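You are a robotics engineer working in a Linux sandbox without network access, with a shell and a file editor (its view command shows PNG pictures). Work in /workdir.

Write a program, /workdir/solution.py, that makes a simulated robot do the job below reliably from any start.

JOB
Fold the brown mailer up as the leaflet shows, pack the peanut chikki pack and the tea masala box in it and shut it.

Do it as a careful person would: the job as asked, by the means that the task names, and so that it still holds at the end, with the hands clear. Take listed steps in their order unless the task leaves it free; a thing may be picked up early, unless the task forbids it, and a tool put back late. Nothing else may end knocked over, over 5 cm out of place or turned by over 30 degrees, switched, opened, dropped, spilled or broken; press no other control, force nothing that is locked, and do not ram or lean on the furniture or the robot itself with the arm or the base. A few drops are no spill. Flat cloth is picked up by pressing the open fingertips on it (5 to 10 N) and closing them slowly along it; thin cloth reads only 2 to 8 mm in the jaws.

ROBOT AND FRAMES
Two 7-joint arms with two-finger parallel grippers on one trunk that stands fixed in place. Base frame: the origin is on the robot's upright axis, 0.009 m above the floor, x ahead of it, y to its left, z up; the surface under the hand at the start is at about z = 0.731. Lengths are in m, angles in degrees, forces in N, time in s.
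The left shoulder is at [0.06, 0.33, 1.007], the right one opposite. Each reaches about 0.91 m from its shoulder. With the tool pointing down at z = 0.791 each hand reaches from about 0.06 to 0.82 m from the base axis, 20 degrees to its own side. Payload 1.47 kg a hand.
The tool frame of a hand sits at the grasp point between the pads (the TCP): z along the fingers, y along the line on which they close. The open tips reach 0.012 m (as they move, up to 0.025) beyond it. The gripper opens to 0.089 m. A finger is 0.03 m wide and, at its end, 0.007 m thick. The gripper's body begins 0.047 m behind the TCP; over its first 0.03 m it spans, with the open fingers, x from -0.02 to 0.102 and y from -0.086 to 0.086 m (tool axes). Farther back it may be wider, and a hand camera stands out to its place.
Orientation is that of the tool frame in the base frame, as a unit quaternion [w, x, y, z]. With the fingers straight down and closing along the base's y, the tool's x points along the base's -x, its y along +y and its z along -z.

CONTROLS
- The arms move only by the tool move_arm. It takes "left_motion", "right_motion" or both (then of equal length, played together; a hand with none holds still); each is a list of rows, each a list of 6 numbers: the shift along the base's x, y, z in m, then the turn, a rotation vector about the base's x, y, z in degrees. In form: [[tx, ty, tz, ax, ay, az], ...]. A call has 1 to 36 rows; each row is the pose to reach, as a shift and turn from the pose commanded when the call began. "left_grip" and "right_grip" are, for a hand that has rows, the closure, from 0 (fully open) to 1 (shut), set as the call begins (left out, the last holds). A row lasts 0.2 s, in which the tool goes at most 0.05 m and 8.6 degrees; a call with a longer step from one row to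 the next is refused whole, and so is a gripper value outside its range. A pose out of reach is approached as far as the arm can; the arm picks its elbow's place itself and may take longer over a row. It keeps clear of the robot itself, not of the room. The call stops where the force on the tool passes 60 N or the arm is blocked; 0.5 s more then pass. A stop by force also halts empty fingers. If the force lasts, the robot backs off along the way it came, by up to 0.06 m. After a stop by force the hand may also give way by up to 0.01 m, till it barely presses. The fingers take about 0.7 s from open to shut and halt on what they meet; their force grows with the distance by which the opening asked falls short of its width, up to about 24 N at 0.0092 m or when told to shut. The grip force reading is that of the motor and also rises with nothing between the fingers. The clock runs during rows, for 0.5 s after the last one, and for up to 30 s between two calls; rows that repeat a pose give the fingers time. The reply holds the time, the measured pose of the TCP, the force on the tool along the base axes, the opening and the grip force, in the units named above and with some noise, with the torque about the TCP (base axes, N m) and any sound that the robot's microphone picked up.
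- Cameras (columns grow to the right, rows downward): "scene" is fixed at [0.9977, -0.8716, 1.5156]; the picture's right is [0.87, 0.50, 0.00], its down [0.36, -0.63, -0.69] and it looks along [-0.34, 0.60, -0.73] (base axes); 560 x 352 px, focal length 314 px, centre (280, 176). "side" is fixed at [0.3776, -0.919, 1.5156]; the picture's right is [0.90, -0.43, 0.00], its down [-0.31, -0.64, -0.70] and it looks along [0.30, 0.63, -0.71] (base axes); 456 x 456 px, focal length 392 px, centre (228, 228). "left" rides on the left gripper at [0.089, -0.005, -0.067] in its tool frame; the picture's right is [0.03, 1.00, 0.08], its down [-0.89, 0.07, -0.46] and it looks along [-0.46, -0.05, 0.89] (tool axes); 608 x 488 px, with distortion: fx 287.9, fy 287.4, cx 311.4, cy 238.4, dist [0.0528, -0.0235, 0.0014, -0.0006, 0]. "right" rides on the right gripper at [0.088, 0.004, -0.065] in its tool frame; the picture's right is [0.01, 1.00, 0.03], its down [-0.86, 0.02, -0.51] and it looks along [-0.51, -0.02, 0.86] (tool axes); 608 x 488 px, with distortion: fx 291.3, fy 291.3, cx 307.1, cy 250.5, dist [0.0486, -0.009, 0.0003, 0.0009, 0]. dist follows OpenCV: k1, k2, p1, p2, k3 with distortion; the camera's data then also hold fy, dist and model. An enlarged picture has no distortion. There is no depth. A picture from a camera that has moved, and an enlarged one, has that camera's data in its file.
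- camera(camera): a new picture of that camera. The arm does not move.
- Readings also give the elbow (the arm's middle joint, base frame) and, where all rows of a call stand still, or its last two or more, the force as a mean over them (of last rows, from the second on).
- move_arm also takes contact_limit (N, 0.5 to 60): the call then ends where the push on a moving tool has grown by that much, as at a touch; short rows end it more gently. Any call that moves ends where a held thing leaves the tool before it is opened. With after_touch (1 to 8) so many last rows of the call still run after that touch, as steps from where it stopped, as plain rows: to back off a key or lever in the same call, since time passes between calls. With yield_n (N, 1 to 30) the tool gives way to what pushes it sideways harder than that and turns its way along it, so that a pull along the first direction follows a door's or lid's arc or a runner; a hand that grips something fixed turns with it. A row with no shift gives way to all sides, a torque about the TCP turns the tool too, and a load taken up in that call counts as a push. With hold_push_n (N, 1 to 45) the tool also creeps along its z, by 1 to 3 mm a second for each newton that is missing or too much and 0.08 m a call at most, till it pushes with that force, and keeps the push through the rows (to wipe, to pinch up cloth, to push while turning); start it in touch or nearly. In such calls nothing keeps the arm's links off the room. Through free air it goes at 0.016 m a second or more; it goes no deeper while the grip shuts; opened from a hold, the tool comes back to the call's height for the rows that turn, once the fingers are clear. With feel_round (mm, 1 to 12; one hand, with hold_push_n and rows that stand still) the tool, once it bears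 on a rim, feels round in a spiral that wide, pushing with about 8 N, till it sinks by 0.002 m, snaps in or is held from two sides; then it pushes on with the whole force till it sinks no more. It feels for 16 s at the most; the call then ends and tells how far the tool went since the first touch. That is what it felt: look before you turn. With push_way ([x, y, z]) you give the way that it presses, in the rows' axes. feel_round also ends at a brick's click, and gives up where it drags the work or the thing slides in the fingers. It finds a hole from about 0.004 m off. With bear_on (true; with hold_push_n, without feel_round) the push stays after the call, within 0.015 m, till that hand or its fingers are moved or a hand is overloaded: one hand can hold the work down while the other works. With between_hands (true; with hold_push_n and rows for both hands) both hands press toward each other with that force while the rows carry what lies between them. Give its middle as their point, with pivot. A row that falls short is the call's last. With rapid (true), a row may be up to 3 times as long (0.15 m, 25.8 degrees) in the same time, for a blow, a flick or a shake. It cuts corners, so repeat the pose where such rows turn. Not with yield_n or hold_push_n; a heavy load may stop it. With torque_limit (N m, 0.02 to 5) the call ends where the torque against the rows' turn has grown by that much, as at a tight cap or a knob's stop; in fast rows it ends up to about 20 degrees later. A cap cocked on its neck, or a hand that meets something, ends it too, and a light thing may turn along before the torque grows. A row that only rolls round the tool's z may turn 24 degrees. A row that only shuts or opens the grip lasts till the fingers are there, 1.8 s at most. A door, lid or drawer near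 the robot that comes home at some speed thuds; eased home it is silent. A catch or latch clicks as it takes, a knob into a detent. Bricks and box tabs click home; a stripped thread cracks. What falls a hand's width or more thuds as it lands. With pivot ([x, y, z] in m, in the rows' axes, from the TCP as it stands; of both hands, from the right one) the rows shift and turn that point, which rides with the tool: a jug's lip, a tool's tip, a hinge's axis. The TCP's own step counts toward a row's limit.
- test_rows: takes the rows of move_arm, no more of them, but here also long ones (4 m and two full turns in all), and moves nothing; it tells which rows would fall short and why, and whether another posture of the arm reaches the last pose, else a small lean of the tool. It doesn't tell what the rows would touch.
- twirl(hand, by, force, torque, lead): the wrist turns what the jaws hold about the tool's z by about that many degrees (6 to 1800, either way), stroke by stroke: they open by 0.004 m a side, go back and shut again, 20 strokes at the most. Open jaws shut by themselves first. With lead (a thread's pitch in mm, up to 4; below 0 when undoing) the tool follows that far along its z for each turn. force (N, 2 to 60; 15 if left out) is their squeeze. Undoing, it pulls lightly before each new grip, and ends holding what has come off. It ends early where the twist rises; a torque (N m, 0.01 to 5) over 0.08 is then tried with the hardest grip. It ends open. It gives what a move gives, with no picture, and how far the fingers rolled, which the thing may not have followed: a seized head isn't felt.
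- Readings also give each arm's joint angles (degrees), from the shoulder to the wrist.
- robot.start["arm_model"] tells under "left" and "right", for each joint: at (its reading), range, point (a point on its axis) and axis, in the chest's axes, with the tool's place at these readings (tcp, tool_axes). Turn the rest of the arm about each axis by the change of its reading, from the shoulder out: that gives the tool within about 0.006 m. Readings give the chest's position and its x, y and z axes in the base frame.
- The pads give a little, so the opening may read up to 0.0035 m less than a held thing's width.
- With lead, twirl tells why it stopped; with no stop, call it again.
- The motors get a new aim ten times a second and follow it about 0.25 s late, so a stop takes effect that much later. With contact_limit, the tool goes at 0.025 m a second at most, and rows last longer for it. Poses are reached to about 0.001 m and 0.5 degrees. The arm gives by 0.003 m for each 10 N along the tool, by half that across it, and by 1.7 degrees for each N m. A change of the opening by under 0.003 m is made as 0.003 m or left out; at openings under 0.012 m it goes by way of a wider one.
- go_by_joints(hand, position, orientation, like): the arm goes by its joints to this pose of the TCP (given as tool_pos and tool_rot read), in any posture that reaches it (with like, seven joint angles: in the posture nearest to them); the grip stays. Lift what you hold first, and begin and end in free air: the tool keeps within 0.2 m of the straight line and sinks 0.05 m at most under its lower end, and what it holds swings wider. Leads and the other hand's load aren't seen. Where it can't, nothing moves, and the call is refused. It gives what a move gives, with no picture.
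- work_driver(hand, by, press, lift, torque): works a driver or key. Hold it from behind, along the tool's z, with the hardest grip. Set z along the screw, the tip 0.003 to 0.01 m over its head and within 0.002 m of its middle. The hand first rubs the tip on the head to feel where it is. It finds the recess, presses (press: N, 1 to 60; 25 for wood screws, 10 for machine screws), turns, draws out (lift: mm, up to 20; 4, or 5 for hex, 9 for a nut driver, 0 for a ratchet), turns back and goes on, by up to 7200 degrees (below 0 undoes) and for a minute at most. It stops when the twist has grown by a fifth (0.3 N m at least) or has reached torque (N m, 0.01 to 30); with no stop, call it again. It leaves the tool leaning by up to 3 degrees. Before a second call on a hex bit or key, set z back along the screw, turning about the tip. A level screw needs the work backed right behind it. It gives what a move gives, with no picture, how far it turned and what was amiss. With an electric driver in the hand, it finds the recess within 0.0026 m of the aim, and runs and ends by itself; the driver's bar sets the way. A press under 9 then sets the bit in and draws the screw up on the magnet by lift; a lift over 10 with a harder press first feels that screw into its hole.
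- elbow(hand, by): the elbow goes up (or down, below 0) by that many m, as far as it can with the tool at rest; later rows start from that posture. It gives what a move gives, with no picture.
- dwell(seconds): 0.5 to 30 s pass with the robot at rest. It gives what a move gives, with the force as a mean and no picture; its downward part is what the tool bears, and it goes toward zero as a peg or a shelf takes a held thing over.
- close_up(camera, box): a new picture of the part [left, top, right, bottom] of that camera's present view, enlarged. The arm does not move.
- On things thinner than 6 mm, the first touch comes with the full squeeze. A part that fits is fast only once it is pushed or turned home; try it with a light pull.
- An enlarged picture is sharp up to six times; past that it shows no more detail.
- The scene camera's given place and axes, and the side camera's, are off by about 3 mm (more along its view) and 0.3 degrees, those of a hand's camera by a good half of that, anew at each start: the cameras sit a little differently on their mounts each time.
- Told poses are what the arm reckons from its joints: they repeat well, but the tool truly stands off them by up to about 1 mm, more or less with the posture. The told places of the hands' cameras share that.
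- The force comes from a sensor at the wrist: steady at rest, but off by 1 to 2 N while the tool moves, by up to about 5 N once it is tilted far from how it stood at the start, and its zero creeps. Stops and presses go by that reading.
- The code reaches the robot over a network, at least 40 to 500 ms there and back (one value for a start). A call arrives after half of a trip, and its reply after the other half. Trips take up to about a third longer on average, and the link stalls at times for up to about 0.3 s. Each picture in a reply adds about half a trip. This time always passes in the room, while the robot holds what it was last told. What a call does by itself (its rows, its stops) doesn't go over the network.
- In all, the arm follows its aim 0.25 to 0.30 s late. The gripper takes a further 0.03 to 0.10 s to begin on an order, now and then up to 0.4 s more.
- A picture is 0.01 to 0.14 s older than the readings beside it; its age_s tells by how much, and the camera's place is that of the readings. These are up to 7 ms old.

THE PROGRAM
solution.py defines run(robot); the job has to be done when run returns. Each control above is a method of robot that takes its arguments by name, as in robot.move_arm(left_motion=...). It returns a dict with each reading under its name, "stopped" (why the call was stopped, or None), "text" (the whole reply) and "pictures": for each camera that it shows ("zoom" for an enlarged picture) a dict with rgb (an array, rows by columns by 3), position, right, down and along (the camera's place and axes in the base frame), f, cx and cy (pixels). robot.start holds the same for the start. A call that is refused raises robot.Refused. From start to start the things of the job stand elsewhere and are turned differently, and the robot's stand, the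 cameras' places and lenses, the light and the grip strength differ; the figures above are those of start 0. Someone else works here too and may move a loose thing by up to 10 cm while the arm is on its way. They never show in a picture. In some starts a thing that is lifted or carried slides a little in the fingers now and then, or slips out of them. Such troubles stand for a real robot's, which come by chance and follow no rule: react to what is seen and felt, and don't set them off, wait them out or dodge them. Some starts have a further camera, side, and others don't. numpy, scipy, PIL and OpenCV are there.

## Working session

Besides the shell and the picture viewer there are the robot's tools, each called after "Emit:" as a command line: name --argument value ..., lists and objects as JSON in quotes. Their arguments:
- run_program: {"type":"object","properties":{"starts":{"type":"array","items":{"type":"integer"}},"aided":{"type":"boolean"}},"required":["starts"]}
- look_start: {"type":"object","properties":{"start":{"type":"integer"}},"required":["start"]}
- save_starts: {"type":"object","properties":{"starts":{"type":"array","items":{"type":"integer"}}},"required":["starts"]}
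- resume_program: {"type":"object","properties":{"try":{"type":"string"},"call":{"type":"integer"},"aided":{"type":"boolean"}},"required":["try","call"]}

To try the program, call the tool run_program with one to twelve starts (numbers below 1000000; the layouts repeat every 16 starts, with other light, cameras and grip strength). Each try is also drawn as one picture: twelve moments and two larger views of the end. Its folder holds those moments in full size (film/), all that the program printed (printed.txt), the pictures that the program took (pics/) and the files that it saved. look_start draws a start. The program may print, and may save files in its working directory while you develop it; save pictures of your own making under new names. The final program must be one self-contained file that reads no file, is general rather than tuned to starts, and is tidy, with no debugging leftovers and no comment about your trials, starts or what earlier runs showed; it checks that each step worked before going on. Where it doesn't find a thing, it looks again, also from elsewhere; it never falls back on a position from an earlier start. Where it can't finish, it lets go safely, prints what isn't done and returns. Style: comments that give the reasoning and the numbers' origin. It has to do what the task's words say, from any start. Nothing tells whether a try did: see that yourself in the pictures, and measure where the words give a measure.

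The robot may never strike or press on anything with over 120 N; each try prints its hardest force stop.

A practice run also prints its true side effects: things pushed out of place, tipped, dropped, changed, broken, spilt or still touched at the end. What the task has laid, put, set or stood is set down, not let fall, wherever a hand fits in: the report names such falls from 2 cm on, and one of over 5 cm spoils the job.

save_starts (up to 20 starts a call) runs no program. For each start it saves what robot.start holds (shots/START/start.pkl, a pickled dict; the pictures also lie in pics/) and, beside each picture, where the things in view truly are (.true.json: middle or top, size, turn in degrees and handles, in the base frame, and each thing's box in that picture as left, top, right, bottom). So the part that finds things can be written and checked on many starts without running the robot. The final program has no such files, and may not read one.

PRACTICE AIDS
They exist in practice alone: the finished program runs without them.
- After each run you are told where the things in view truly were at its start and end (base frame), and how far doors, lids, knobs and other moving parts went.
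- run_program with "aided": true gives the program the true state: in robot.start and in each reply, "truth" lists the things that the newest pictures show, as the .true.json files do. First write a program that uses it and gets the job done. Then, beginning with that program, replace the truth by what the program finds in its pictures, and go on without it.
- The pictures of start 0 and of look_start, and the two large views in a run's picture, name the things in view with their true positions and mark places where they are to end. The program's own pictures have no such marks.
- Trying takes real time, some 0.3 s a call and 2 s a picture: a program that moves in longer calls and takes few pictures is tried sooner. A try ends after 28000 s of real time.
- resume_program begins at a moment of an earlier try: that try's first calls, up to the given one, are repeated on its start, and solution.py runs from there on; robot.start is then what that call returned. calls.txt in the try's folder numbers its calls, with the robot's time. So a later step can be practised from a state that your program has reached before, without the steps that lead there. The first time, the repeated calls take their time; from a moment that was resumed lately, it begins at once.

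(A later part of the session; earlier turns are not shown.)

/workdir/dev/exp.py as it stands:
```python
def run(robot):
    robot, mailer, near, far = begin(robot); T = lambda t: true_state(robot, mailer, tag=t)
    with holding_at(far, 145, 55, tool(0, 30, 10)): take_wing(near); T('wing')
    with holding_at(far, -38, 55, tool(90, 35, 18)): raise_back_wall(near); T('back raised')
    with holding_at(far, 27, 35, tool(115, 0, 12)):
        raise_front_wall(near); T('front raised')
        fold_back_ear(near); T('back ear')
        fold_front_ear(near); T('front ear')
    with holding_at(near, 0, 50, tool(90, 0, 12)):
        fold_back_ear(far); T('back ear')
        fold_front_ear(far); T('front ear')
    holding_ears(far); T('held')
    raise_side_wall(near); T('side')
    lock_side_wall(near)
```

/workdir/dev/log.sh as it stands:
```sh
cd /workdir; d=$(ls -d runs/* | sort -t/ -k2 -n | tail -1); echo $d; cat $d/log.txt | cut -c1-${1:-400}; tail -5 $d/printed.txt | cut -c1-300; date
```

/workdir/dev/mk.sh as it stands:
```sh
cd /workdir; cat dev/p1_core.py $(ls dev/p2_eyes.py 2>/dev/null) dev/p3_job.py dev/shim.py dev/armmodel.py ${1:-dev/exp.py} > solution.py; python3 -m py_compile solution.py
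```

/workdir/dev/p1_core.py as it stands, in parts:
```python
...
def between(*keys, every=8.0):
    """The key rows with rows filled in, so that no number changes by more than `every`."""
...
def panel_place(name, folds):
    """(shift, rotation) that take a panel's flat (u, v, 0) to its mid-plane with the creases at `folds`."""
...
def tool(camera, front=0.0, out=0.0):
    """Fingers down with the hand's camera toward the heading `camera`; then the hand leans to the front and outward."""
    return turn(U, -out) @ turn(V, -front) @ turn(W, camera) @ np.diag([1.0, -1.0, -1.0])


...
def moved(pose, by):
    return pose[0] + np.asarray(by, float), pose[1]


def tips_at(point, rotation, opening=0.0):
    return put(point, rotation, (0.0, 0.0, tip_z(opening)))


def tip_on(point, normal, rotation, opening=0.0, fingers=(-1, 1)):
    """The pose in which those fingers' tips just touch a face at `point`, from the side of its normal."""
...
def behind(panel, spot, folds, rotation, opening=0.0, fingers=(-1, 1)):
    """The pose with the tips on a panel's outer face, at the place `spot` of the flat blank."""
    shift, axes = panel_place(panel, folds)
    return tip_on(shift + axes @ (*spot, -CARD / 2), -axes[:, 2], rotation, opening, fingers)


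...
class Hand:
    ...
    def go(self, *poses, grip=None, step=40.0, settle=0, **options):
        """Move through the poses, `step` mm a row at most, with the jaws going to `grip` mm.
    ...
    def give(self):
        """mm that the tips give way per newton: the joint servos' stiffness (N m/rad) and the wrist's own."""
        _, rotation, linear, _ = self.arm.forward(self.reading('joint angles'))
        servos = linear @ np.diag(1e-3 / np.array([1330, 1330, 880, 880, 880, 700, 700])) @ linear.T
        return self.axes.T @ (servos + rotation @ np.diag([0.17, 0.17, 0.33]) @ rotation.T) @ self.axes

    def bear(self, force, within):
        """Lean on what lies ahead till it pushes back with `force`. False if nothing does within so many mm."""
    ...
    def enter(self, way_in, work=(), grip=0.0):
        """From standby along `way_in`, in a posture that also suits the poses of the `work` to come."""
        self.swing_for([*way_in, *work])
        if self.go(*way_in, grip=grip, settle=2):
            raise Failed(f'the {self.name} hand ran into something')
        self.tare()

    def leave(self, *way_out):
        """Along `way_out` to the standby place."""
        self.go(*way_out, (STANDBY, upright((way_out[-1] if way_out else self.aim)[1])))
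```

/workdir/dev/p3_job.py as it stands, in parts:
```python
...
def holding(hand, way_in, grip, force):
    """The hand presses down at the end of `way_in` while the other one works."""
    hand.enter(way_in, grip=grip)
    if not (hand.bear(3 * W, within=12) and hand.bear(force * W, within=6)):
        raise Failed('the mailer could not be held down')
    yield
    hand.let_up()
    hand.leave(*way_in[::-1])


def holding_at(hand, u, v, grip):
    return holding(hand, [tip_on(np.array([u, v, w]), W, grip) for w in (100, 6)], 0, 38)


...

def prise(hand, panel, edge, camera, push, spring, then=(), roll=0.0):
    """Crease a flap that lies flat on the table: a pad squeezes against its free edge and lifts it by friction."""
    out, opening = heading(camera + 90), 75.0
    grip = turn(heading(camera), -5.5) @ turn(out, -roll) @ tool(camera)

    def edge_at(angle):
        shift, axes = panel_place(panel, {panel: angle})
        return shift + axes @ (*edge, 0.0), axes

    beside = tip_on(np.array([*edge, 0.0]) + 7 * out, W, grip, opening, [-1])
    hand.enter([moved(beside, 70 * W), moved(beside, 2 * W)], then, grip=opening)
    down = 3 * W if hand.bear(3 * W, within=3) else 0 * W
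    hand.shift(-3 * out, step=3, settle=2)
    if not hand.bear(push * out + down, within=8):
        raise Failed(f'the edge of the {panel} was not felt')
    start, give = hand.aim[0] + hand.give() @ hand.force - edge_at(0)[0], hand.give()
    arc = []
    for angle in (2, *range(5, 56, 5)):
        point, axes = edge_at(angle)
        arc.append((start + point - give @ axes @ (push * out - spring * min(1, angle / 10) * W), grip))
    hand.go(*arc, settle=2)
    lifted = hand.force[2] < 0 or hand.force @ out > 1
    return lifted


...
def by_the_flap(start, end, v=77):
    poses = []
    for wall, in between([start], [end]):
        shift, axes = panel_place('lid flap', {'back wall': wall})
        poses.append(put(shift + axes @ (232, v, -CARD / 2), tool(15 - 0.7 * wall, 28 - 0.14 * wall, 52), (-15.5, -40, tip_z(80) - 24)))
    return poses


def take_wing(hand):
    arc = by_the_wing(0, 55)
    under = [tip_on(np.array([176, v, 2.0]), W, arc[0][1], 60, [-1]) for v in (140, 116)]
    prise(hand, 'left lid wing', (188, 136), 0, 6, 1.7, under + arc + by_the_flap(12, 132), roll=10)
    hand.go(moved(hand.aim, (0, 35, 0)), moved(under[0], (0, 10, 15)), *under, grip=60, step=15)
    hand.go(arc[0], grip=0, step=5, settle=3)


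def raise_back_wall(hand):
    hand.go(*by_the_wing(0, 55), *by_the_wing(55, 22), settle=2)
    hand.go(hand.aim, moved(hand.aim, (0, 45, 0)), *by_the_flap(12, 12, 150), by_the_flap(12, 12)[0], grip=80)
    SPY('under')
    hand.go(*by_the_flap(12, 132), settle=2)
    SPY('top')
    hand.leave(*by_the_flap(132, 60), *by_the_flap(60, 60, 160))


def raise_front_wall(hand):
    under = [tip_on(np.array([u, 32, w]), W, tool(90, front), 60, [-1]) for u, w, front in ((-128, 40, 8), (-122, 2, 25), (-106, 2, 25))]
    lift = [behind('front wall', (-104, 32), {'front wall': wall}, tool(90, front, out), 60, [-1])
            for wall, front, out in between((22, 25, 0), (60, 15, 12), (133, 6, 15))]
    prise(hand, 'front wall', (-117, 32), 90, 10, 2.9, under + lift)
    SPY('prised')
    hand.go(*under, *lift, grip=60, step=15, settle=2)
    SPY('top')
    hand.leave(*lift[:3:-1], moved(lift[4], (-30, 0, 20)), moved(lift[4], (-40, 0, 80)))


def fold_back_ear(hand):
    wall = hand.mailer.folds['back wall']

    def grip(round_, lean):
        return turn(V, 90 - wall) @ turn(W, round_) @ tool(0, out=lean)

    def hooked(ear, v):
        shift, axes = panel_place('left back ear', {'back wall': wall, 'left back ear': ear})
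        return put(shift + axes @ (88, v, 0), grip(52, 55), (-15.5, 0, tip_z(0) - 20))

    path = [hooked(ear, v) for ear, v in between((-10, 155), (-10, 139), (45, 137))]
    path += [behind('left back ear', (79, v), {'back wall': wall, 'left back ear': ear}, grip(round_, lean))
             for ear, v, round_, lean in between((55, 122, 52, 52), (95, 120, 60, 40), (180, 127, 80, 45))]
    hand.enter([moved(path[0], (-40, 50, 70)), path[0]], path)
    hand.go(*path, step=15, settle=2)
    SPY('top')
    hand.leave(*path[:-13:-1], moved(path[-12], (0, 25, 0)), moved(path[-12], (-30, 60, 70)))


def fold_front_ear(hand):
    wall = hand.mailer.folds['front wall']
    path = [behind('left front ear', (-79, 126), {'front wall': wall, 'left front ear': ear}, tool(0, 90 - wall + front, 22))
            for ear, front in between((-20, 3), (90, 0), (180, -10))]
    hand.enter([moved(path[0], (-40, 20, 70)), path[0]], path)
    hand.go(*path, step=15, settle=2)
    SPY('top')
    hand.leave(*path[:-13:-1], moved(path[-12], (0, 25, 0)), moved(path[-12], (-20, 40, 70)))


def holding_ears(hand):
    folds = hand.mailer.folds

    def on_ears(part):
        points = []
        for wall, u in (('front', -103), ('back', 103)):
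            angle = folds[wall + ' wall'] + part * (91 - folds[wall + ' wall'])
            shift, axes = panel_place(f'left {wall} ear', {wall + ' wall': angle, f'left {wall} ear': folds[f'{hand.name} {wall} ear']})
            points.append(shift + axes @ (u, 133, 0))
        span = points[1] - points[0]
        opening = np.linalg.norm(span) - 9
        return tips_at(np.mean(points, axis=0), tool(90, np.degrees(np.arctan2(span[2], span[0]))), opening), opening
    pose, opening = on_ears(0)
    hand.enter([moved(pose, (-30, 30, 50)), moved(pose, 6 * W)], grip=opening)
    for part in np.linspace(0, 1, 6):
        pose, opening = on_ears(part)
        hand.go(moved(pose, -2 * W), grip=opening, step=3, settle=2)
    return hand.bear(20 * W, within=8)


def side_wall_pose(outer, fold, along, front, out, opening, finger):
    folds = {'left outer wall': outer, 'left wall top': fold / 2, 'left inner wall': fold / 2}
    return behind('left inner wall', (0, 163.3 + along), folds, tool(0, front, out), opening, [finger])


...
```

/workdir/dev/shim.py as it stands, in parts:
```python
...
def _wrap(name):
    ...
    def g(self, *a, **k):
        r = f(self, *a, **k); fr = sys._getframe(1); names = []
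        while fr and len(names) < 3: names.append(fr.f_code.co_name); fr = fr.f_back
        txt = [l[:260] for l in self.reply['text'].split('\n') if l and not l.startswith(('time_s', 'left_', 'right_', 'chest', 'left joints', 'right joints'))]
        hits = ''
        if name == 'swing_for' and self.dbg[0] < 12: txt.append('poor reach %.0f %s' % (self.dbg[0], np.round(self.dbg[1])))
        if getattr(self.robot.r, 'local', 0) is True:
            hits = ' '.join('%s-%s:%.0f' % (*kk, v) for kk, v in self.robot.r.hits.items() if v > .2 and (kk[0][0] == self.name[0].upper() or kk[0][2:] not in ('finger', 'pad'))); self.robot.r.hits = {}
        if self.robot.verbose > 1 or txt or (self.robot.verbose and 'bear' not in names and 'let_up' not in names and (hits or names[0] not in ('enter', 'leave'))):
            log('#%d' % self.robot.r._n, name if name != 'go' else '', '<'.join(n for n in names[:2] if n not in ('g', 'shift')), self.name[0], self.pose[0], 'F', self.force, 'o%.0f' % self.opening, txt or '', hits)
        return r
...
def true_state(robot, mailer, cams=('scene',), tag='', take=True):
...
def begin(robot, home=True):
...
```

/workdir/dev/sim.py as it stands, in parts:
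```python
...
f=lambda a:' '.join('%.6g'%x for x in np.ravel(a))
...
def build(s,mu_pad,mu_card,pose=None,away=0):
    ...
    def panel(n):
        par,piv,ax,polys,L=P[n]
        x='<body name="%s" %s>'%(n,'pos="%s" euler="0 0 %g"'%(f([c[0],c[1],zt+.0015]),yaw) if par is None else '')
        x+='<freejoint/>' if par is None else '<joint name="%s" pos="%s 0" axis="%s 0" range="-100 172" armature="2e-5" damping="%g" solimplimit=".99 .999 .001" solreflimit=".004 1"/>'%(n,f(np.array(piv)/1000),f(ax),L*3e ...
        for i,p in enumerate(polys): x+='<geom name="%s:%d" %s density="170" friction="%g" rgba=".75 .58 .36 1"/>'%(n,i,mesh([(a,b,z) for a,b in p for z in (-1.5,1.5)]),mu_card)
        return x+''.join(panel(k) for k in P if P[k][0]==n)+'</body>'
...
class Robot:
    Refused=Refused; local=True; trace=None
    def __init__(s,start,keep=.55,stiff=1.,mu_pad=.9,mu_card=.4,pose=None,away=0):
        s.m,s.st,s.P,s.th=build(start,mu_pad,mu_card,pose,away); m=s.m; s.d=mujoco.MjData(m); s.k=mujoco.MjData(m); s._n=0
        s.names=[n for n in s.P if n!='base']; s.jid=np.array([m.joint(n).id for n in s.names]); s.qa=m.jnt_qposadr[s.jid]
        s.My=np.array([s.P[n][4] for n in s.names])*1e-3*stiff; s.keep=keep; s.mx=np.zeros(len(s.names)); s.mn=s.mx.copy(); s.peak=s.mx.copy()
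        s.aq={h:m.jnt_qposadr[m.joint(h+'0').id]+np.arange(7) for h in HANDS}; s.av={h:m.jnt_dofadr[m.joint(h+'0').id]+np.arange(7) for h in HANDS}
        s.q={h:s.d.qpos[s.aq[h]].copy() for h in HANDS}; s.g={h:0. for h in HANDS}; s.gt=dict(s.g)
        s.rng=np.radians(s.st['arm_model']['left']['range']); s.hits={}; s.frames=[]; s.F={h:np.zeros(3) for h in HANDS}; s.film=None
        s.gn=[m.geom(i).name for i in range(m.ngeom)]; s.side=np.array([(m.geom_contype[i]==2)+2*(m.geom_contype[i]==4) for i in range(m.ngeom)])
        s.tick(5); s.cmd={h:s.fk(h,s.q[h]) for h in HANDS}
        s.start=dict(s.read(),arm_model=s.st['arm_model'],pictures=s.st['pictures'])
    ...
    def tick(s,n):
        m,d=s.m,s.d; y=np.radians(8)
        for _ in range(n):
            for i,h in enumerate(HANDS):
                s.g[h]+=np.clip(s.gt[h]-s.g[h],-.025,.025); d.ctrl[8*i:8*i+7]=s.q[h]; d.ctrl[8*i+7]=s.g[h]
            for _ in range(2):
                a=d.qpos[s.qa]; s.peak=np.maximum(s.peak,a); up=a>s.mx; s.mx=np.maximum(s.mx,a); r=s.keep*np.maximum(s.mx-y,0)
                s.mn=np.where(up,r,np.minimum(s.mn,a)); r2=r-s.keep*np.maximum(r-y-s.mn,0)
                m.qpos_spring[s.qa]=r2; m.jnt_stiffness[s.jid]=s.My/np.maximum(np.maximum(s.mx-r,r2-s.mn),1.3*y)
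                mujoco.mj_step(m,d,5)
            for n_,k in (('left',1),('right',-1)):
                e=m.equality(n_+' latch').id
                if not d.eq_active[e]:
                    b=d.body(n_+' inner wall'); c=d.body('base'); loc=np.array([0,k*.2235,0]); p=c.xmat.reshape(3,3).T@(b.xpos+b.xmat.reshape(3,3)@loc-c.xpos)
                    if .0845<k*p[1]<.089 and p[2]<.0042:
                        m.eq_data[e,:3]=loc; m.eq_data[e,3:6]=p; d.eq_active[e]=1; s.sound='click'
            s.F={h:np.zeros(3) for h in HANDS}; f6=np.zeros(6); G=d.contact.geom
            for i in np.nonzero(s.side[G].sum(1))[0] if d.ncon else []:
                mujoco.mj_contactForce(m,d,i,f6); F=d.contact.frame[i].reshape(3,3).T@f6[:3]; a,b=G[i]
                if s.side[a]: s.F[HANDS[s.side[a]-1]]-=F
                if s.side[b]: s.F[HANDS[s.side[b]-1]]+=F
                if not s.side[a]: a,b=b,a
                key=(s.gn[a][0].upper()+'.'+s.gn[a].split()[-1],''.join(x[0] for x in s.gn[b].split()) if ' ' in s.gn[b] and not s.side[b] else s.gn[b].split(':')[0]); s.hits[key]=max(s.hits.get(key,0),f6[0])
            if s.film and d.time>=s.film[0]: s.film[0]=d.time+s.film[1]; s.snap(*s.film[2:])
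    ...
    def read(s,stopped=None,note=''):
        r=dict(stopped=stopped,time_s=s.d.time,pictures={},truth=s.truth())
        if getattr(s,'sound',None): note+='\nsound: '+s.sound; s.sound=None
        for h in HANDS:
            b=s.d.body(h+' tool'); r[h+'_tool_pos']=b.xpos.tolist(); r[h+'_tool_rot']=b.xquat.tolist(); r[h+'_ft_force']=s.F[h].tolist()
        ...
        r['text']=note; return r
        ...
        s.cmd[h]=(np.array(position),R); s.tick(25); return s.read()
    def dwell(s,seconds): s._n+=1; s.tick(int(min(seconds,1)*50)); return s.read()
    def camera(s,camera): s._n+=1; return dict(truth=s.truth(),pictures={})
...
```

```bash
cd /workdir; sh dev/log.sh 200
```

```text
runs/016_start2
  TRUTH  #2  | [556.6 119.1 749.5] -4.3
#3 swing_for begin<run l [-129.6  259.8  229.6] F [0.2 0.1 0.2] o89  
#4 swing_for begin<run r [-130.4  259.8  230.2] F [ 0.1 -0.3  0.2] o89  
#10  bear r [131.5  60.2  31.5] F [-2.1  0.5  4.2] o0 ['stops so far: 1', 'stopped in row 4 (right hand): the arm was blocked; the commanded pose is now the measured one'] 
#11  bear r [131.1  60.5  30.6] F [-4.5  3.7 33.4] o0 ['stops so far: 1'] 
#12  bear r [130.9  60.7  31.5] F [-1.8  0.5  4.4] o0 ['stops so far: 2', 'stopped in row 4 (right hand): the arm was blocked; the commanded pose is now the measured one'] 
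#13  bear r [130.5  61.4  30.4] F [-3.7  2.7 32.8] o0 ['stops so far: 2'] 
#14  bear r [130.2  61.6  30.3] F [-2.3  2.4 37.6] o0 ['stops so far: 2'] 
#15 swing_for enter<prise l [-130.3  260.1  230.4] F [0.1 0.2 0. ] o89 ['stops so far: 2'] 
#16  enter<prise l [185.  104.1  25.4] F [ 0.3 -0.3 -0.2] o75 ['stops so far: 2'] 
#17  bear l [184.8 104.3  23.8] F [1.  0.2 2.1] o75 ['stops so far: 2'] 
#18  prise l [184.5 103.1  23.6] F [0.2 2.  3.1] o76 ['stops so far: 2'] 
#19  bear l [183.9 100.7  23.5] F [1.4 3.3 1.8] o76 ['stops so far: 2'] 
#20  bear l [184.  100.4  23.2] F [-0.9  4.8  3.5] o76 ['stops so far: 2'] 
#21  prise<take_wing l [184.   76.9  67.9] F [0.2 4.5 3.6] o76 ['stops so far: 2'] 
#22  take_wing<run l [175.7 107.4  42. ] F [-0.4  0.2 -0.2] o60 ['stops so far: 2'] 
#23  take_wing<run l [176.5 116.6  35.5] F [-1.6  2.3 -0.1] o3 ['stops so far: 2'] 
  TRUTH wing #24 llw=45 | [557.4 119.4 749.5] -4.1
#25  let_up r [128.7  63.   31.8] F [ 1.3 -1.5  3. ] o0 ['stops so far: 2'] 
#26  leave<holding r [-129.1  259.1  228.6] F [-0.  -0.1  0.2] o0 ['stops so far: 2'] 
#27 swing_for enter<holding r [-129.9  260.3  230.3] F [ 0.1 -0.3  0.5] o0 ['stops so far: 2'] 
#28  enter<holding r [-52.   61.3  31.7] F [ 0.1 -0.3  0. ] o0 ['stops so far: 2'] 
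#29  bear r [-52.   61.3  30.7] F [-0.1 -0.1  0.2] o0 ['stops so far: 2'] 
#30  bear r [-53.   61.2  29.3] F [0.8 0.2 1.7] o0 ['stops so far: 2'] 
#31  bear r [-53.   61.2  29.1] F [0.3 0.4 2.9] o0 ['stops so far: 2'] 
#32  bear r [-53.5  61.3  26.9] F [-3.1  0.2 31.3] o0 ['stops so far: 2'] 
#33  bear r [-53.7  61.2  26.7] F [-0.5  0.  36.2] o0 ['stops so far: 2'] 
#34  raise_back_wall<run l [154.1 115.7  79.6] F [1.3 0.7 0.4] o3 ['stops so far: 2'] 
#35  raise_back_wall<run l [250.6  55.2  67.7] F [-0.2  0.5 -0.1] o80 ['stops so far: 2'] 
  TRUTH under #36 bw=18 llw=26 | [557.3 119.  749.5] -4.3
#37  raise_back_wall<run l [-97.3  50.9 145.2] F [1.1 0.4 1.4] o80 ['stops so far: 2'] 
  TRUTH top #38 bw=129 llw=26 l=8 | [558.  118.7 749.5] -4.7
#39  leave<raise_back_wall l [-129.4  260.   230.1] F [ 0.  -0.1  0.4] o80 ['stops so far: 2'] 
  TRUTH back raised #40 bw=63 | [557.8 118.8 749.5] -4.6
#41  let_up r [-53.6  61.4  28.6] F [ 1.6 -0.2  4.3] o0 ['stops so far: 2'] 
#42  leave<holding r [-130.2  259.2  230.1] F [-0.2  0.1 -0.1] o0 ['stops so far: 2'] 
#43 swing_for enter<holding r [-129.4  260.2  229.9] F [-0.3  0.1  0.2] o0 ['stops so far: 2'] 
#44  enter<holding r [26.8 40.2 31.9] F [-0.6  0.   0.2] o0 ['stops so far: 2'] 
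#45  bear r [26.4 40.6 30.2] F [0.1 0.2 1. ] o0 ['stops so far: 2'] 
#46  bear r [26.4 40.7 30.1] F [ 0.3 -0.9  2.6] o0 ['stops so far: 2'] 
#47  bear r [25.7 40.9 29.6] F [-0.4  0.9 32.3] o0 ['stops so far: 2'] 
#48  bear r [25.6 40.9 29.6] F [-1.5  2.4 38.6] o0 ['stops so far: 2'] 
#49 swing_for enter<prise l [-129.9  260.1  229.8] F [-0.   0.4  0.3] o80 ['stops so far: 2'] 
#50  enter<prise l [-85.6  32.   22.8] F [ 0.2 -0.1  0.3] o75 ['stops so far: 2'] 
#51  bear l [-85.4  31.7  21.5] F [-0.1  0.2  0.2] o75 ['stops so far: 2'] 
#52  bear l [-85.9  32.4  20.1] F [0.1 0.  0. ] o75 ['stops so far: 2'] 
#53  bear l [-87.1  32.4  18.8] F [ 0.  -0.1 -0.1] o75 ['stops so far: 2'] 
#54  prise l [-83.5  31.8  18.9] F [-0.2  0.1  0. ] o75 ['stops so far: 2'] 
#55  bear l [-80.9  32.4  19.6] F [-3.5 -0.9 -0.6] o75 ['stops so far: 2'] 
#56  bear l [-80.4  32.5  20. ] F [-7.3 -0.5 -1.2] o76 ['stops so far: 2'] 
#57  bear l [-80.   32.6  19.5] F [-8.7  1.  -0.5] o76 ['stops so far: 2'] 
#58  prise<raise_front_wall l [-53.5  33.5  69.2] F [-7.5  0.7  4.2] o76 ['stops so far: 2'] 
  TRUTH prised #59 bw=62 fw=55 | [558.1 119.  749.5] -5.2
#60  raise_front_wall<run l [ 5.7 38.7 65.1] F [-3.8 -0.7 -0.1] o61 ['stops so far: 2'] 
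  TRUTH top #61 bw=62 fw=130 llw=26 | [558.4 118.9 749.5] -5.3
#62  leave<raise_front_wall l [-129.6  259.3  229.4] F [-0.1 -0.1  0.2] o60 ['stops so far: 2'] 
  TRUTH front raised #63 bw=62 fw=68 llw=26 | [558.4 119.  749.5] -5.2
#64 swing_for enter<run l [-130.   259.7  230. ] F [-0.2  0.1  0. ] o60 ['stops so far: 2'] 
#65  enter<run l [-68.5  50.   56.7] F [-0.2 -0.1  0.3] o60 ['stops so far: 2'] 
#66  run<<module> l [-43.5  50.   75.8] F [-1.   1.1 -0.3] o60 ['stops so far: 2'] 
  TRUTH  #67 bw=62 fw=75 | [558.3 119.  749.5] -5.2
#68  run<<module> l [-30.7  49.9  78.6] F [-0.8 -0.6 -1. ] o60 ['stops so far: 2'] 
  TRUTH  #69 bw=62 fw=89 | [558.3 119.  749.5] -5.2
#70  run<<module> l [-17.7  50.3  77.7] F [-2.1  1.5 -1.5] o61 ['stops so far: 2'] 
  TRUTH  #71 bw=62 fw=104 llw=26 | [558.4 118.9 749.5] -5.3
#72  run<<module> l [-4.7 49.3 74.2] F [-2.7  1.5 -1.2] o61 ['stops so far: 2'] 
  TRUTH  #73 bw=62 fw=118 llw=26 | [558.4 118.9 749.5] -5.3
#74  run<<module> l [ 3.9 48.8 70.1] F [-1.6 -1.3  2.2] o61 ['stops so far: 2'] 
  TRUTH  #75 bw=62 fw=129 llw=26 | [558.4 118.9 749.5] -5.3
#76  run<<module> l [-68.   50.   56.7] F [-0.   0.3 -0.3] o60 ['stops so far: 2'] 
  TRUTH 2nd #77 bw=62 fw=72 | [558.3 119.  749.5] -5.2
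#78  run<<module> l [ 3.5 50.  68.5] F [-3.6 -0.1 -1. ] o61 ['stops so far: 2'] 
#80  run<<module> l [-68.4  50.3  56.6] F [ 0.2  0.2 -0.4] o60 ['stops so far: 2'] 
  TRUTH dwell #81 bw=62 fw=76 | [558.7 119.1 749.5] -5.2
#82  run l [-67.4  50.6 130.3] F [-0.   0.2 -0.3] o60 ['stops so far: 2'] 
#83  run l [-47.9  50.5 131. ] F [ 0.4 -0.1 -0.1] o60 ['stops so far: 2'] 
#84  run<<module> l [-87.7  55.5  50.1] F [ 0.3  0.  -0.3] o60 ['stops so far: 2'] 
#85  run<<module> l [-114.8   55.2   50.5] F [1.1 0.5 0.1] o61 ['stops so far: 2'] 
  TRUTH pushed back #86 bw=62 fw=42 | [558.7 119.1 749.5] -5.2
#87  run<<module> l [-132.9   54.7   44.8] F [1.4 0.4 0.9] o61 ['stops so far: 2'] 
  TRUTH pushed back #88 bw=62 fw=24 | [558.7 119.1 749.5] -5.2
#89  run<<module> l [-93.5  55.1  51.1] F [-0.4  0.1  0.1] o60 ['stops so far: 2'] 
  TRUTH rest #90 bw=62 fw=47 | [558.7 119.2 749.5] -5.2
#91  run<<module> l [-31.4  50.   78.5] F [-1.4 -1.  -1. ] o60 ['stops so far: 2'] 
#92  run<<module> l [-70.3  50.   52.6] F [-0.2  0.1 -0.2] o60 ['stops so far: 2'] 
  TRUTH after 90 #93 bw=62 fw=62 | [558.7 119.1 749.5] -5.2
#94  run<<module> l [-13.8  50.2  76.4] F [-3.   1.4 -1.3] o61 ['stops so far: 2'] 
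#95  run<<module> l [-70.6  49.7  52.8] F [-0.2  0.1  0.1] o60 ['stops so far: 2'] 
  TRUTH after 110 #96 bw=62 fw=62 | [558.9 119.1 749.5] -5.2
#97  run<<module> l [ 3.  49.9 68.4] F [-4.   0.2 -0.5] o61 ['stops so far: 2'] 
#98  run<<module> l [-71.1  50.3  52.9] F [-0.   0.2 -0.1] o60 ['stops so far: 2'] 
  TRUTH after 131 #99 bw=62 fw=67 | [558.9 119.1 749.5] -5.2
#100  leave<run l [-130.5  260.2  230.3] F [-0.1 -0.1 -0.2] o60 ['stops so far: 2'] 
#101  let_up r [25.6 42.  30.1] F [ 0.2 -0.8  2.1] o0 ['stops so far: 2'] 
#102  leave<holding r [-130.8  260.5  229.8] F [0.2 0.1 0. ] o0 ['stops so far: 2'] 
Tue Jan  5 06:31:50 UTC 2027
```

```bash
cd /workdir; cat > dev/exp3.py <<'E'
def run(robot):
    robot, mailer, near, far = begin(robot, False)
    P = lambda a: behind('front wall', (-104, 50), {'front wall': a}, tool(90, 12), 60, [-1])
    arc = lambda a, b: [P(x[0]) for x in between([a], [b])]
    near.enter([moved(P(40), (-30, 0, 70)), P(40)], arc(40, 130), grip=60)
    for n, s in ((1, 5), (1, 10), (1, 30), (2, 30), (5, 30)):
        near.go(*arc(40, 131))
        for _ in range(n): robot.dwell(seconds=s)
        near.go(near.aim, settle=2)
        near.go(*arc(131, 40)); SPY('dwell %d' % (n * s))
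    for _ in range(3): robot.dwell(seconds=30); SPY('later')
    for a in (136, 142, 148):
        near.go(*arc(40, a), settle=2); SPY('top'); near.go(*arc(a, 40)); SPY('rest')
E
sed -i "s/'chest', 'left joints', 'right joints'))\]/'chest', 'left joints', 'right joints', 'stops so far'))]/" dev/shim.py; sh dev/mk.sh dev/exp3.py
```

```text
(no output)
```

Emit:
resume_program --try "016_start2" --call 62 --aided true

```text
start 2: the program ran to its end; ended at 562 s after 51 calls; force stops 0; side effects: parcel is still touched; picture: runs/017_start2/film.png
truly, at the start (base frame, m): brown mailer middle [0.557, 0.119, 0.751], turned -94.0 degrees; peanut chikki pack middle [0.634, -0.141, 0.759], turned -95.0 degrees; brown mailer inside top [0.561, 0.119, 0.753], turned -94.0 degrees; tea masala box middle [0.699, 0.386, 0.76], turned -72.0 degrees; brown mailer right front ear middle [0.464, 0.012, 0.751], turned to -0.0 degrees (shut 90.0, open 0.0); brown mailer right inner wall middle [0.542, -0.074, 0.751], turned to 0.0 degrees (shut 90.0, open 0.0); brown mailer right wall top middle [0.545, -0.04, 0.751], turned to 0.0 degrees (shut 90.0, open 0.0); brown mailer right outer wall middle [0.547, -0.005, 0.751], turned to -0.0 degrees (shut 90.0, open 0.0); brown mailer front wall middle [0.472, 0.126, 0.751], turned to -0.0 degrees (shut 90.0, open 0.0); brown mailer right back ear middle [0.632, 0.0, 0.751], turned to 0.0 degrees (shut 90.0, open 0.0); brown mailer left front ear middle [0.481, 0.239, 0.751], turned to -0.0 degrees (shut 90.0, open 0.0); brown mailer left inner wall middle [0.571, 0.313, 0.751], turned to 0.0 degrees (shut 90.0, open 0.0); brown mailer left wall top middle [0.568, 0.279, 0.751], turned to 0.0 degrees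 (shut 90.0, open 0.0); brown mailer left outer wall middle [0.566, 0.244, 0.751], turned to -0.0 degrees (shut 90.0, open 0.0); brown mailer back wall middle [0.642, 0.113, 0.751], turned to -0.0 degrees (shut 90.0, open 0.0); brown mailer right lid wing middle [0.718, 0.002, 0.751], turned to 0.0 degrees (shut 90.0, open 0.0)
truly, at the end (base frame, m): brown mailer middle [0.56, 0.119, 0.751], turned -96.0 degrees; peanut chikki pack middle [0.634, -0.141, 0.759], turned -95.0 degrees; brown mailer inside top [0.564, 0.119, 0.753], turned -96.0 degrees; tea masala box middle [0.699, 0.386, 0.76], turned -72.0 degrees; brown mailer front wall middle [0.502, 0.125, 0.782], turned to 81.7 degrees (shut 90.0, open 0.0); brown mailer back wall middle [0.628, 0.112, 0.779], turned to 62.1 degrees (shut 90.0, open 0.0); brown mailer left front ear middle [0.513, 0.238, 0.781], turned to -1.0 degrees (shut 90.0, open 0.0); brown mailer right back ear middle [0.616, -0.001, 0.778], turned to 0.3 degrees (shut 90.0, open 0.0); brown mailer right outer wall middle [0.547, -0.005, 0.751], turned to 0.0 degrees (shut 90.0, open 0.0); brown mailer right front ear middle [0.49, 0.012, 0.781], turned to -1.0 degrees (shut 90.0, open 0.0); brown mailer left outer wall middle [0.572, 0.243, 0.751], turned to 0.0 degrees (shut 90.0, open 0.0); brown mailer lid middle [0.667, 0.108, 0.854], turned to 0.9 degrees (shut 90.0, open 0.0); brown mailer right wall top middle [0.544, -0.04, 0.751], turned to -0.0 degrees (shut 90.0, open 0.0); brown mailer right lid wing middle [0.656, 0.004, 0.854], turned to 0.2 degrees (shut 90.0, open 0.0); brown mailer left wall top middle [0.576, 0.278, 0.751], turned to -0.0 degrees (shut 90.0, open 0.0); brown mailer left back ear middle [0.639,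 0.226, 0.778], turned to 0.1 degrees (shut 90.0, open 0.0)
truly, parts that move: brown mailer right front ear turns from 90 (shut) to 0 (open) degrees: -0 at the start, -14.1 to 0.2 on the way, -1 at the end; brown mailer right inner wall turns from 90 (shut) to 0 (open) degrees: 0 at the start, 0 to 0 on the way, -0 at the end; brown mailer right wall top turns from 90 (shut) to 0 (open) degrees: 0 at the start, 0 to 0 on the way, -0 at the end; brown mailer right outer wall turns from 90 (shut) to 0 (open) degrees: -0 at the start, -0 to 0.7 on the way, 0 at the end; brown mailer front wall turns from 90 (shut) to 0 (open) degrees: -0 at the start, -0 to 141.9 on the way, 81.7 at the end; brown mailer right back ear turns from 90 (shut) to 0 (open) degrees: 0 at the start, 0 to 0.4 on the way, 0.3 at the end; brown mailer left front ear turns from 90 (shut) to 0 (open) degrees: -0 at the start, -14.1 to -0 on the way, -1 at the end; brown mailer left inner wall turns from 90 (shut) to 0 (open) degrees: 0 at the start, 0 to 0 on the way, -0 at the end
```

```bash
cd /workdir; sh dev/log.sh 200 | grep -v '\[-6[0-9]'
```

```text
runs/017_start2
  TRUTH  #2 bw=62 fw=68 llw=26 | [558.4 119.  749.5] -5.2
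#5  run<<module> l [ 3.5 50.2 68.4] F [-4.2  0.5 -0.6] o61  
#7  run<<module> l [ 3.6 50.2 68.4] F [-4.   0.5 -0.6] o61  
  TRUTH dwell 5 #9 bw=62 fw=76 | [558.3 119.  749.5] -5.2
#10  run<<module> l [ 3.7 49.6 68.1] F [-3.7 -1.3 -0.5] o61  
#12  run<<module> l [ 4.  49.8 68.3] F [-3.4 -0.8 -0.4] o61  
  TRUTH dwell 10 #14 bw=62 fw=76 | [558.7 119.1 749.5] -5.2
#15  run<<module> l [ 3.7 50.  68.7] F [-3.5  1.1 -0.2] o61  
#17  run<<module> l [ 4.  50.1 68.8] F [-3.   0.7 -0.2] o61  
  TRUTH dwell 30 #19 bw=62 fw=76 | [558.9 119.  749.5] -5.2
#20  run<<module> l [ 4.1 50.1 68.1] F [-3.9  0.1 -0.5] o61  
#23  run<<module> l [ 4.4 50.1 68.6] F [-3.2  0.4  0. ] o61  
  TRUTH dwell 60 #25 bw=62 fw=76 | [559.4 119.  749.5] -5.3
#26  run<<module> l [ 3.7 49.7 68.6] F [-3.5 -1.   0. ] o61  
#32  run<<module> l [ 3.9 49.8 68.8] F [-1.8  0.2  1.6] o61  
  TRUTH dwell 150 #34 bw=62 fw=76 | [559.9 119.  749.5] -5.6
  TRUTH later #36 bw=62 fw=76 | [559.9 119.  749.5] -5.6
  TRUTH later #38 bw=62 fw=76 | [559.9 119.  749.5] -5.6
  TRUTH later #40 bw=62 fw=76 | [559.7 119.  749.5] -5.6
#41  run<<module> l [ 7.5 49.6 65.9] F [-3.3 -1.1  0.6] o61  
  TRUTH top #42 bw=62 fw=133 llw=26 | [559.9 119.  749.5] -5.7
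  TRUTH rest #44 bw=62 fw=78 | [559.9 119.1 749.5] -5.6
#45  run<<module> l [10.8 49.5 62.8] F [-6.  -0.5  2.9] o62  
  TRUTH top #46 bw=62 fw=138 lfe=-5 llw=26 rfe=-5 | [559.9 119.1 749.5] -5.6
  TRUTH rest #48 bw=62 fw=80 | [559.9 119.1 749.5] -5.6
#49  run<<module> l [14.  49.3 60. ] F [-7.3 -0.1  5.6] o62  
  TRUTH top #50 bw=62 fw=142 lfe=-14 llw=26 rfe=-14 | [559.9 119.1 749.5] -5.6
  TRUTH rest #52 bw=62 fw=82 | [559.9 119.1 749.5] -5.6
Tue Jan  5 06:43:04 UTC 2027
```

```bash
cd /workdir; python3 - <<'E'
s=open('dev/sim.py').read()
a=s.index("                a=d.qpos[s.qa]; s.peak"); b=s.index("                mujoco.mj_step(m,d,5)")
s=s[:a]+'''                a=d.qpos[s.qa]; s.mx=np.maximum(s.mx,np.abs(a)); r=s.keep*np.maximum(s.mx-y,0)
                s.mn+=(np.maximum(s.keep*(a-y)-s.mn,0)-np.maximum(s.mn-np.maximum(a+.45,0),0))*.01/1.1
                m.qpos_spring[s.qa]=s.mn; m.jnt_stiffness[s.jid]=s.My/np.maximum(s.mx-r,.2)
'''+s[b:]
s=s.replace("y=np.radians(8)","y=np.radians(20)").replace("keep=.55","keep=.62")
s=s.replace('''damping="%g" solimplimit''','''damping="%g" frictionloss="%g" solreffriction=".004 1" solimpfriction=".999 .9999 .001" solimplimit''').replace("f(ax),L*3e-5)","f(ax),L*3e-5,L*1.15e-4)")
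s=s.replace("s.tick(int(min(seconds,1)*50))","s.tick(int(min(seconds,4)*50))")
open('dev/sim.py','w').write(s)
s=open('dev/p3_job.py').read()
s=s.replace("def prise(",'''def crease(hand, poses, **options):
    """Bend a crease past its goal and hold it there: the card takes some seconds to set."""
    hand.go(*poses, **options)
    hand.robot.dwell(seconds=4)
    SPY('top')


def prise(''')
s=s.replace("""    hand.go(*by_the_flap(12, 132), settle=2)
    SPY('top')""","    crease(hand, by_the_flap(12, 134))").replace("by_the_flap(132, 60)","by_the_flap(134, 60)").replace("    SPY('under')\n","")
s=s.replace("""    hand.go(*under, *lift, grip=60, step=15, settle=2)
    SPY('top')""","    crease(hand, under + lift, grip=60, step=15)").replace("(133, 6, 15)","(141, 6, 15)")
s=s.replace("""    hand.go(*path, step=15, settle=2)
    SPY('top')""","    crease(hand, path, step=15)")
s=s.replace("(180, 127, 80, 45)","(168, 127, 80, 45)").replace("(180, -10)","(168, -10)")
s=s.replace("""    if not (hand.bear(3 * W, within=12) and hand.bear(force * W, within=6)):""","""    force = min(force, 15 / hand.give()[2, 2])
    if not (hand.bear(3 * W, within=12) and hand.bear(force * W, within=6)):""")
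a=s.index('def holding_ears'); b=s.index('def side_wall_pose')
s=s[:a]+'''def holding_ears(hand):
    folds = hand.mailer.folds

    def on_ears(part):
        points = []
        for wall, u in (('front', -105), ('back', 105)):
            angle = folds[wall + ' wall'] + part * (92 - folds[wall + ' wall'])
            shift, axes = panel_place(f'left {wall} ear', {wall + ' wall': angle, f'left {wall} ear': folds[f'{hand.name} {wall} ear']})
            points.append(shift + axes @ (u, 129.5, 0))
        span = points[1] - points[0]
        opening = np.hypot(span[0], span[2])
        return tips_at(np.mean(points, axis=0), tool(90, np.degrees(np.arctan2(span[2], span[0])), 5), opening), opening
    pose, opening = on_ears(0)
    hand.enter([moved(pose, (-40, 30, 50)), moved(pose, 5 * W)], grip=opening)
    for part in np.linspace(0, 1, 5):
        pose, opening = on_ears(part)
        hand.go(moved(pose, -3 * W), grip=opening, step=3, settle=2)
    return hand.bear(20 * W, within=8)


'''+s[b:]
open('dev/p3_job.py','w').write(s)
E
cat > dev/exp.py <<'E'
def run(robot):
    robot, mailer, near, far = begin(robot); T = lambda t: true_state(robot, mailer, ('scene', 'left', 'right'), tag=t)
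    with holding_at(far, 145, 55, tool(0, 30, 10)): take_wing(near)
    with holding_at(far, -38, 55, tool(90, 38, 18)): raise_back_wall(near)
    with holding_at(far, 27, 35, tool(115, 0, 12)):
        raise_front_wall(near); T('front raised')
        fold_back_ear(near)
        fold_front_ear(near); T('ears')
    with holding_at(near, 0, 50, tool(90, 0, 12)):
        fold_back_ear(far)
        fold_front_ear(far); T('ears')
    holding_ears(far); T('held')
E
sh dev/mk.sh; python3 dev/loc.py 2 since=36 | cut -c1-190
```

```text
  TRUTH  #1  | [557. 119. 750.] -4.0
  TRUTH top #32 bw=3 llw=19 | [557.9 118.2 750. ] -3.9
#47  prise l [-84.   32.   20.5] F [-1.8  0.   3. ] o76  L.finger-table:3
t 94.6999999999607Traceback (most recent call last):
  File "/workdir/solution.py", line 432, in raise_front_wall
    prise(hand, 'front wall', (-117, 32), 90, 10, 2.9, under + lift)
    ~~~~~^^^^^^^^^^^^^^^^^^^^^^^^^^^^^^^^^^^^^^^^^^^^^^^^^^^^^^^^^^^
  File "/workdir/solution.py", line 389, in prise
    raise Failed(f'the edge of the {panel} was not felt')
solution.Failed: the edge of the front wall was not felt
```

```bash
cd /workdir; python3 dev/loc.py 2 until=31 since=13 v=2 | cut -c1-190 | grep -v ' r \['; python3 dev/loc.py 2 v=2 since=47 2>&1 | head -9 | cut -c1-150
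```

```text
  TRUTH  #1  | [557. 119. 750.] -4.0
#13  prise l [184.2 102.8  22.3] F [-0.   1.5  2.5] o75  L.finger-table:4
#14  bear l [184.  100.   22.2] F [0.2 2.6 2.7] o76  L.finger-table:5 L.pad-llw:3
#15  bear l [184.1  99.7  22. ] F [0.5 5.3 2.5] o76  L.finger-table:3 L.pad-llw:5
#16  prise<take_wing l [184.3  76.7  66.6] F [0.8 5.3 3.3] o76  L.finger-table:2 L.pad-llw:6 L.finger-llw:4
#17  take_wing<run l [176.1 108.5  42.1] F [-0.2  1.2 -0.1] o60  L.finger-llw:12 L.pad-llw:6
#18  take_wing<run l [176.1 115.3  36.7] F [ 0.1 -1.3  1.1] o3  L.pad-llw:14
#28  raise_back_wall<run l [153.9 116.2  78.7] F [ 0.2  0.  -1.3] o3  L.pad-llw:7
#29  raise_back_wall<run l [250.1  54.6  67.7] F [0. 0. 0.] o80  L.pad-llw:1
#30  crease<raise_back_wall l [-102.9   51.6  139.9] F [0. 0. 0.] o80
  TRUTH top #32 bw=3 llw=19 | [557.9 118.2 750. ] -3.9
t 61.220000000028854
Traceback (most recent call last):
  File "/workdir/solution.py", line 432, in raise_front_wall
    prise(hand, 'front wall', (-117, 32), 90, 10, 2.9, under + lift)
    ~~~~~^^^^^^^^^^^^^^^^^^^^^^^^^^^^^^^^^^^^^^^^^^^^^^^^^^^^^^^^^^^
  File "/workdir/solution.py", line 389, in prise
    raise Failed(f'the edge of the {panel} was not felt')
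solution.Failed: the edge of the front wall was not felt
  TRUTH  #1  | [557. 119. 750.] -4.0
  TRUTH top #32 bw=3 llw=19 | [557.9 118.2 750. ] -3.9
```

```bash
cd /workdir; python3 - <<'E'
s=open('dev/sim.py').read()
s=s.replace("                m.qpos_spring[s.qa]=s.mn;","                s.mn=np.maximum(s.mn,.84*s.keep*(a-.24)); m.qpos_spring[s.qa]=s.mn;")
open('dev/sim.py','w').write(s)
E
python3 dev/loc.py 2 since=46 2>&1 | cut -c1-190
```

```text
Traceback (most recent call last):
  File "/workdir/solution.py", line 432, in raise_front_wall
    prise(hand, 'front wall', (-117, 32), 90, 10, 2.9, under + lift)
    ~~~~~^^^^^^^^^^^^^^^^^^^^^^^^^^^^^^^^^^^^^^^^^^^^^^^^^^^^^^^^^^^
  File "/workdir/solution.py", line 389, in prise
    raise Failed(f'the edge of the {panel} was not felt')
solution.Failed: the edge of the front wall was not felt
  TRUTH  #1  | [557. 119. 750.] -4.0
  TRUTH top #32 bw=129 llw=25 l=10 lf=-5 | [557.1 119.2 750. ] -3.3
#47  prise l [-84.   32.   20.5] F [-1.8  0.   3. ] o76  L.finger-table:3
t 94.6999999999607
```

```bash
cd /workdir; python3 dev/loc.py 2 v=2 since=44 2>&1 | grep '^#' | cut -c1-150
```

```text
#44  bear l [-85.8  32.   21.7] F [0. 0. 0.] o75
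#45  bear l [-86.1  32.   20.8] F [ 0.2 -0.   0.8] o75  L.finger-table:1
#46  bear l [-86.1  32.   20.7] F [0.4 0.  2.6] o75  L.finger-table:2
#47  prise l [-84.   32.   20.5] F [-1.8  0.   3. ] o76  L.finger-table:3
#48  bear l [-81.5  32.1  20.5] F [-2.8 -0.   0.6] o75  L.finger-table:3 L.pad-fw:3
#49  bear l [-80.1  32.9  20.2] F [-5.2  1.1  0.7] o76  L.finger-table:4 L.pad-fw:5
#50  bear l [-78.9  33.4  20.1] F [-6.4  1.   1.6] o76  L.finger-table:3 L.pad-fw:6
#51  bear l [-77.9  33.8  20. ] F [-7.   0.8  1.8] o76  L.finger-table:3 L.pad-fw:7
#52  bear l [-77.1  34.3  19.9] F [-7.5  0.8  2. ] o76  L.finger-table:4 L.pad-fw:8
#53  bear l [-76.3  34.8  19.9] F [-7.8  0.8  2.1] o76  L.finger-table:3 L.pad-fw:8
```

```bash
cd /workdir; python3 - <<'E'
s=open('dev/p3_job.py').read()
a=s.index('def raise_front_wall'); b=s.index('def fold_back_ear')
s=s[:a]+'''def behind_front_wall():
    under = [tip_on(np.array([u, 32, w]), W, tool(90, front), 60, [-1]) for u, w, front in ((-128, 40, 8), (-122, 2, 25), (-106, 2, 25))]
    return under + [behind('front wall', (-104, 32), {'front wall': wall}, tool(90, front, out), 60, [-1])
                    for wall, front, out in between((22, 25, 0), (60, 15, 12), (141, 6, 15))]


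def prise_front_wall(hand):
    path = behind_front_wall()
    prise(hand, 'front wall', (-117, 32), 90, 10, 2.9, path)
    hand.go(*path[:2], grip=60, step=15)


def raise_front_wall(hand):
    path = behind_front_wall()
    crease(hand, path[2:], step=15)
    hand.leave(*path[:6:-1], moved(path[7], (-30, 0, 20)), moved(path[7], (-40, 0, 80)))


'''+s[b:]
s=s.replace("15 / hand.give()","21 / hand.give()")
open('dev/p3_job.py','w').write(s)
s=open('dev/exp.py').read()
s=s.replace("    with holding_at(far, 27, 35","    with holding_at(far, 22, -20, tool(90, 8, 40)): prise_front_wall(near)\n    with holding_at(far, 27, 35")
open('dev/exp.py','w').write(s)
E
sh dev/mk.sh; python3 dev/loc.py 2 since=36 2>&1 | cut -c1-190
```

```text
  TRUTH  #1  | [557. 119. 750.] -4.0
  TRUTH top #31 bw=129 llw=25 l=10 lf=-5 | [557.3 119.3 750. ] -3.5
#45  prise l [-84.   32.   20.5] F [-1.8  0.   3. ] o76  L.finger-table:3
#49  prise<prise_front_wall l [-53.5  32.7  70.9] F [-7.9  0.9  5.3] o77  L.finger-table:2 L.pad-fw:8 L.finger-fw:5
#50  prise_front_wall<run l [-100.9   32.    36.1] F [0. 0. 0.] o60  L.finger-fw:12
#59  crease<raise_front_wall l [ 9.8 37.4 62.3] F [-7.2 -0.9  5.7] o62  L.pad-fw:9
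  TRUTH top #61 bw=65 fw=133 lfe=-4 llw=23 rfe=-4 | [560.  120.2 750. ] -5.7
#62  leave<raise_front_wall l [-130.   259.9  230. ] F [0. 0. 0.] o60  L.pad-fw:9
  TRUTH front raised #65 bw=65 fw=76 llw=23 | [560.  120.2 750. ] -5.7
#68  crease<fold_back_ear l [43.8 58.9 52.9] F [-0.9  1.1  0.7] o-0  L.finger-lbe:3
  TRUTH top #70 bw=60 fw=75 lbe=164 llw=23 | [559.9 120.2 750. ] -5.7
#71  leave<fold_back_ear l [-129.9  260.   230. ] F [0. 0. 0.] o-0  L.finger-lbe:2 L.pad-lbe:1
#74  crease<fold_front_ear l [-38.1  68.8  54.2] F [1.1 2.2 0.2] o-0  L.finger-lfe:5 L.pad-lfe:3
  TRUTH top #76 bw=60 fw=64 lbe=97 lfe=157 llw=22 | [560.  120.1 750. ] -5.8
#77  leave<fold_front_ear l [-129.9  260.   230. ] F [0. 0. 0.] o-0  L.pad-lfe:3 L.finger-lfe:2
  TRUTH ears #80 bw=60 fw=64 lbe=97 lfe=93 llw=22 | [560.  120.1 750. ] -5.8
#90  enter<fold_back_ear r [ 87.8 168.6  26.1] F [-1.7  1.2  3.5] o-0  R.finger-table:6
#91  crease<fold_back_ear r [48.2 58.3 53.6] F [ 1.  -0.5 -2.2] o-0  R.finger-table:13 R.finger-rbe:4
  TRUTH top #93 bw=58 fw=66 lbe=96 lfe=92 llw=22 rbe=166 | [560.1 120.2 750. ] -5.8
#94  leave<fold_back_ear r [-129.9  259.9  230. ] F [ 1.7 -1.2 -3.5] o-0  R.finger-rbe:2 R.pad-rbe:1
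#95 swing_for enter<fold_front_ear r [-130.   260.   230.1] F [ 1.7 -1.2 -3.5] o0 ['poor reach 9 [-50. -43.  65. 126.  39.  78.  10.]']
#97  crease<fold_front_ear r [-49.5  68.5  56. ] F [1.2 2.1 0.6] o-0  R.finger-rfe:6 R.pad-rfe:3
  TRUTH top #99 bw=61 fw=61 lbe=96 lfe=92 llw=22 rbe=98 rfe=163 | [560.1 120.3 750. ] -5.8
#100  leave<fold_front_ear r [-129.9  259.9  230. ] F [0. 0. 0.] o-0  R.pad-rfe:2 R.finger-rfe:2
  TRUTH ears #103 bw=62 fw=63 lbe=96 lfe=91 llw=22 rbe=98 rfe=97 | [560.1 120.3 750. ] -5.8
#108  holding_ears<run r [ 1.3 85.5 77.7] F [-0.2  0.5  3.8] o87  R.finger-rfe:3 R.finger-rbe:1
#109  holding_ears<run r [ 1.7 85.5 82. ] F [ 0.5 -0.1  4.3] o71  R.finger-rfe:4 R.finger-rbe:7
#110  holding_ears<run r [ 1.3 85.4 83.5] F [-0.3 -0.1  5.8] o55  R.finger-rfe:2 R.finger-rbe:6
#111  holding_ears<run r [ 1.2 85.4 82.7] F [-1.   0.3  7.5] o40  R.finger-rfe:3 R.finger-rbe:6 R.knuckle-rlw:1
#112  holding_ears<run r [ 1.3 84.9 80.4] F [-1.5  0.1  9.6] o26  R.finger-rfe:3 R.knuckle-rlw:2 R.finger-rbe:7
  TRUTH held #116 bw=85 fw=82 lbe=95 lfe=91 llw=22 rbe=103 rfe=100 | [559.8 120.2 750. ] -5.8
t 225.46000000034843
```

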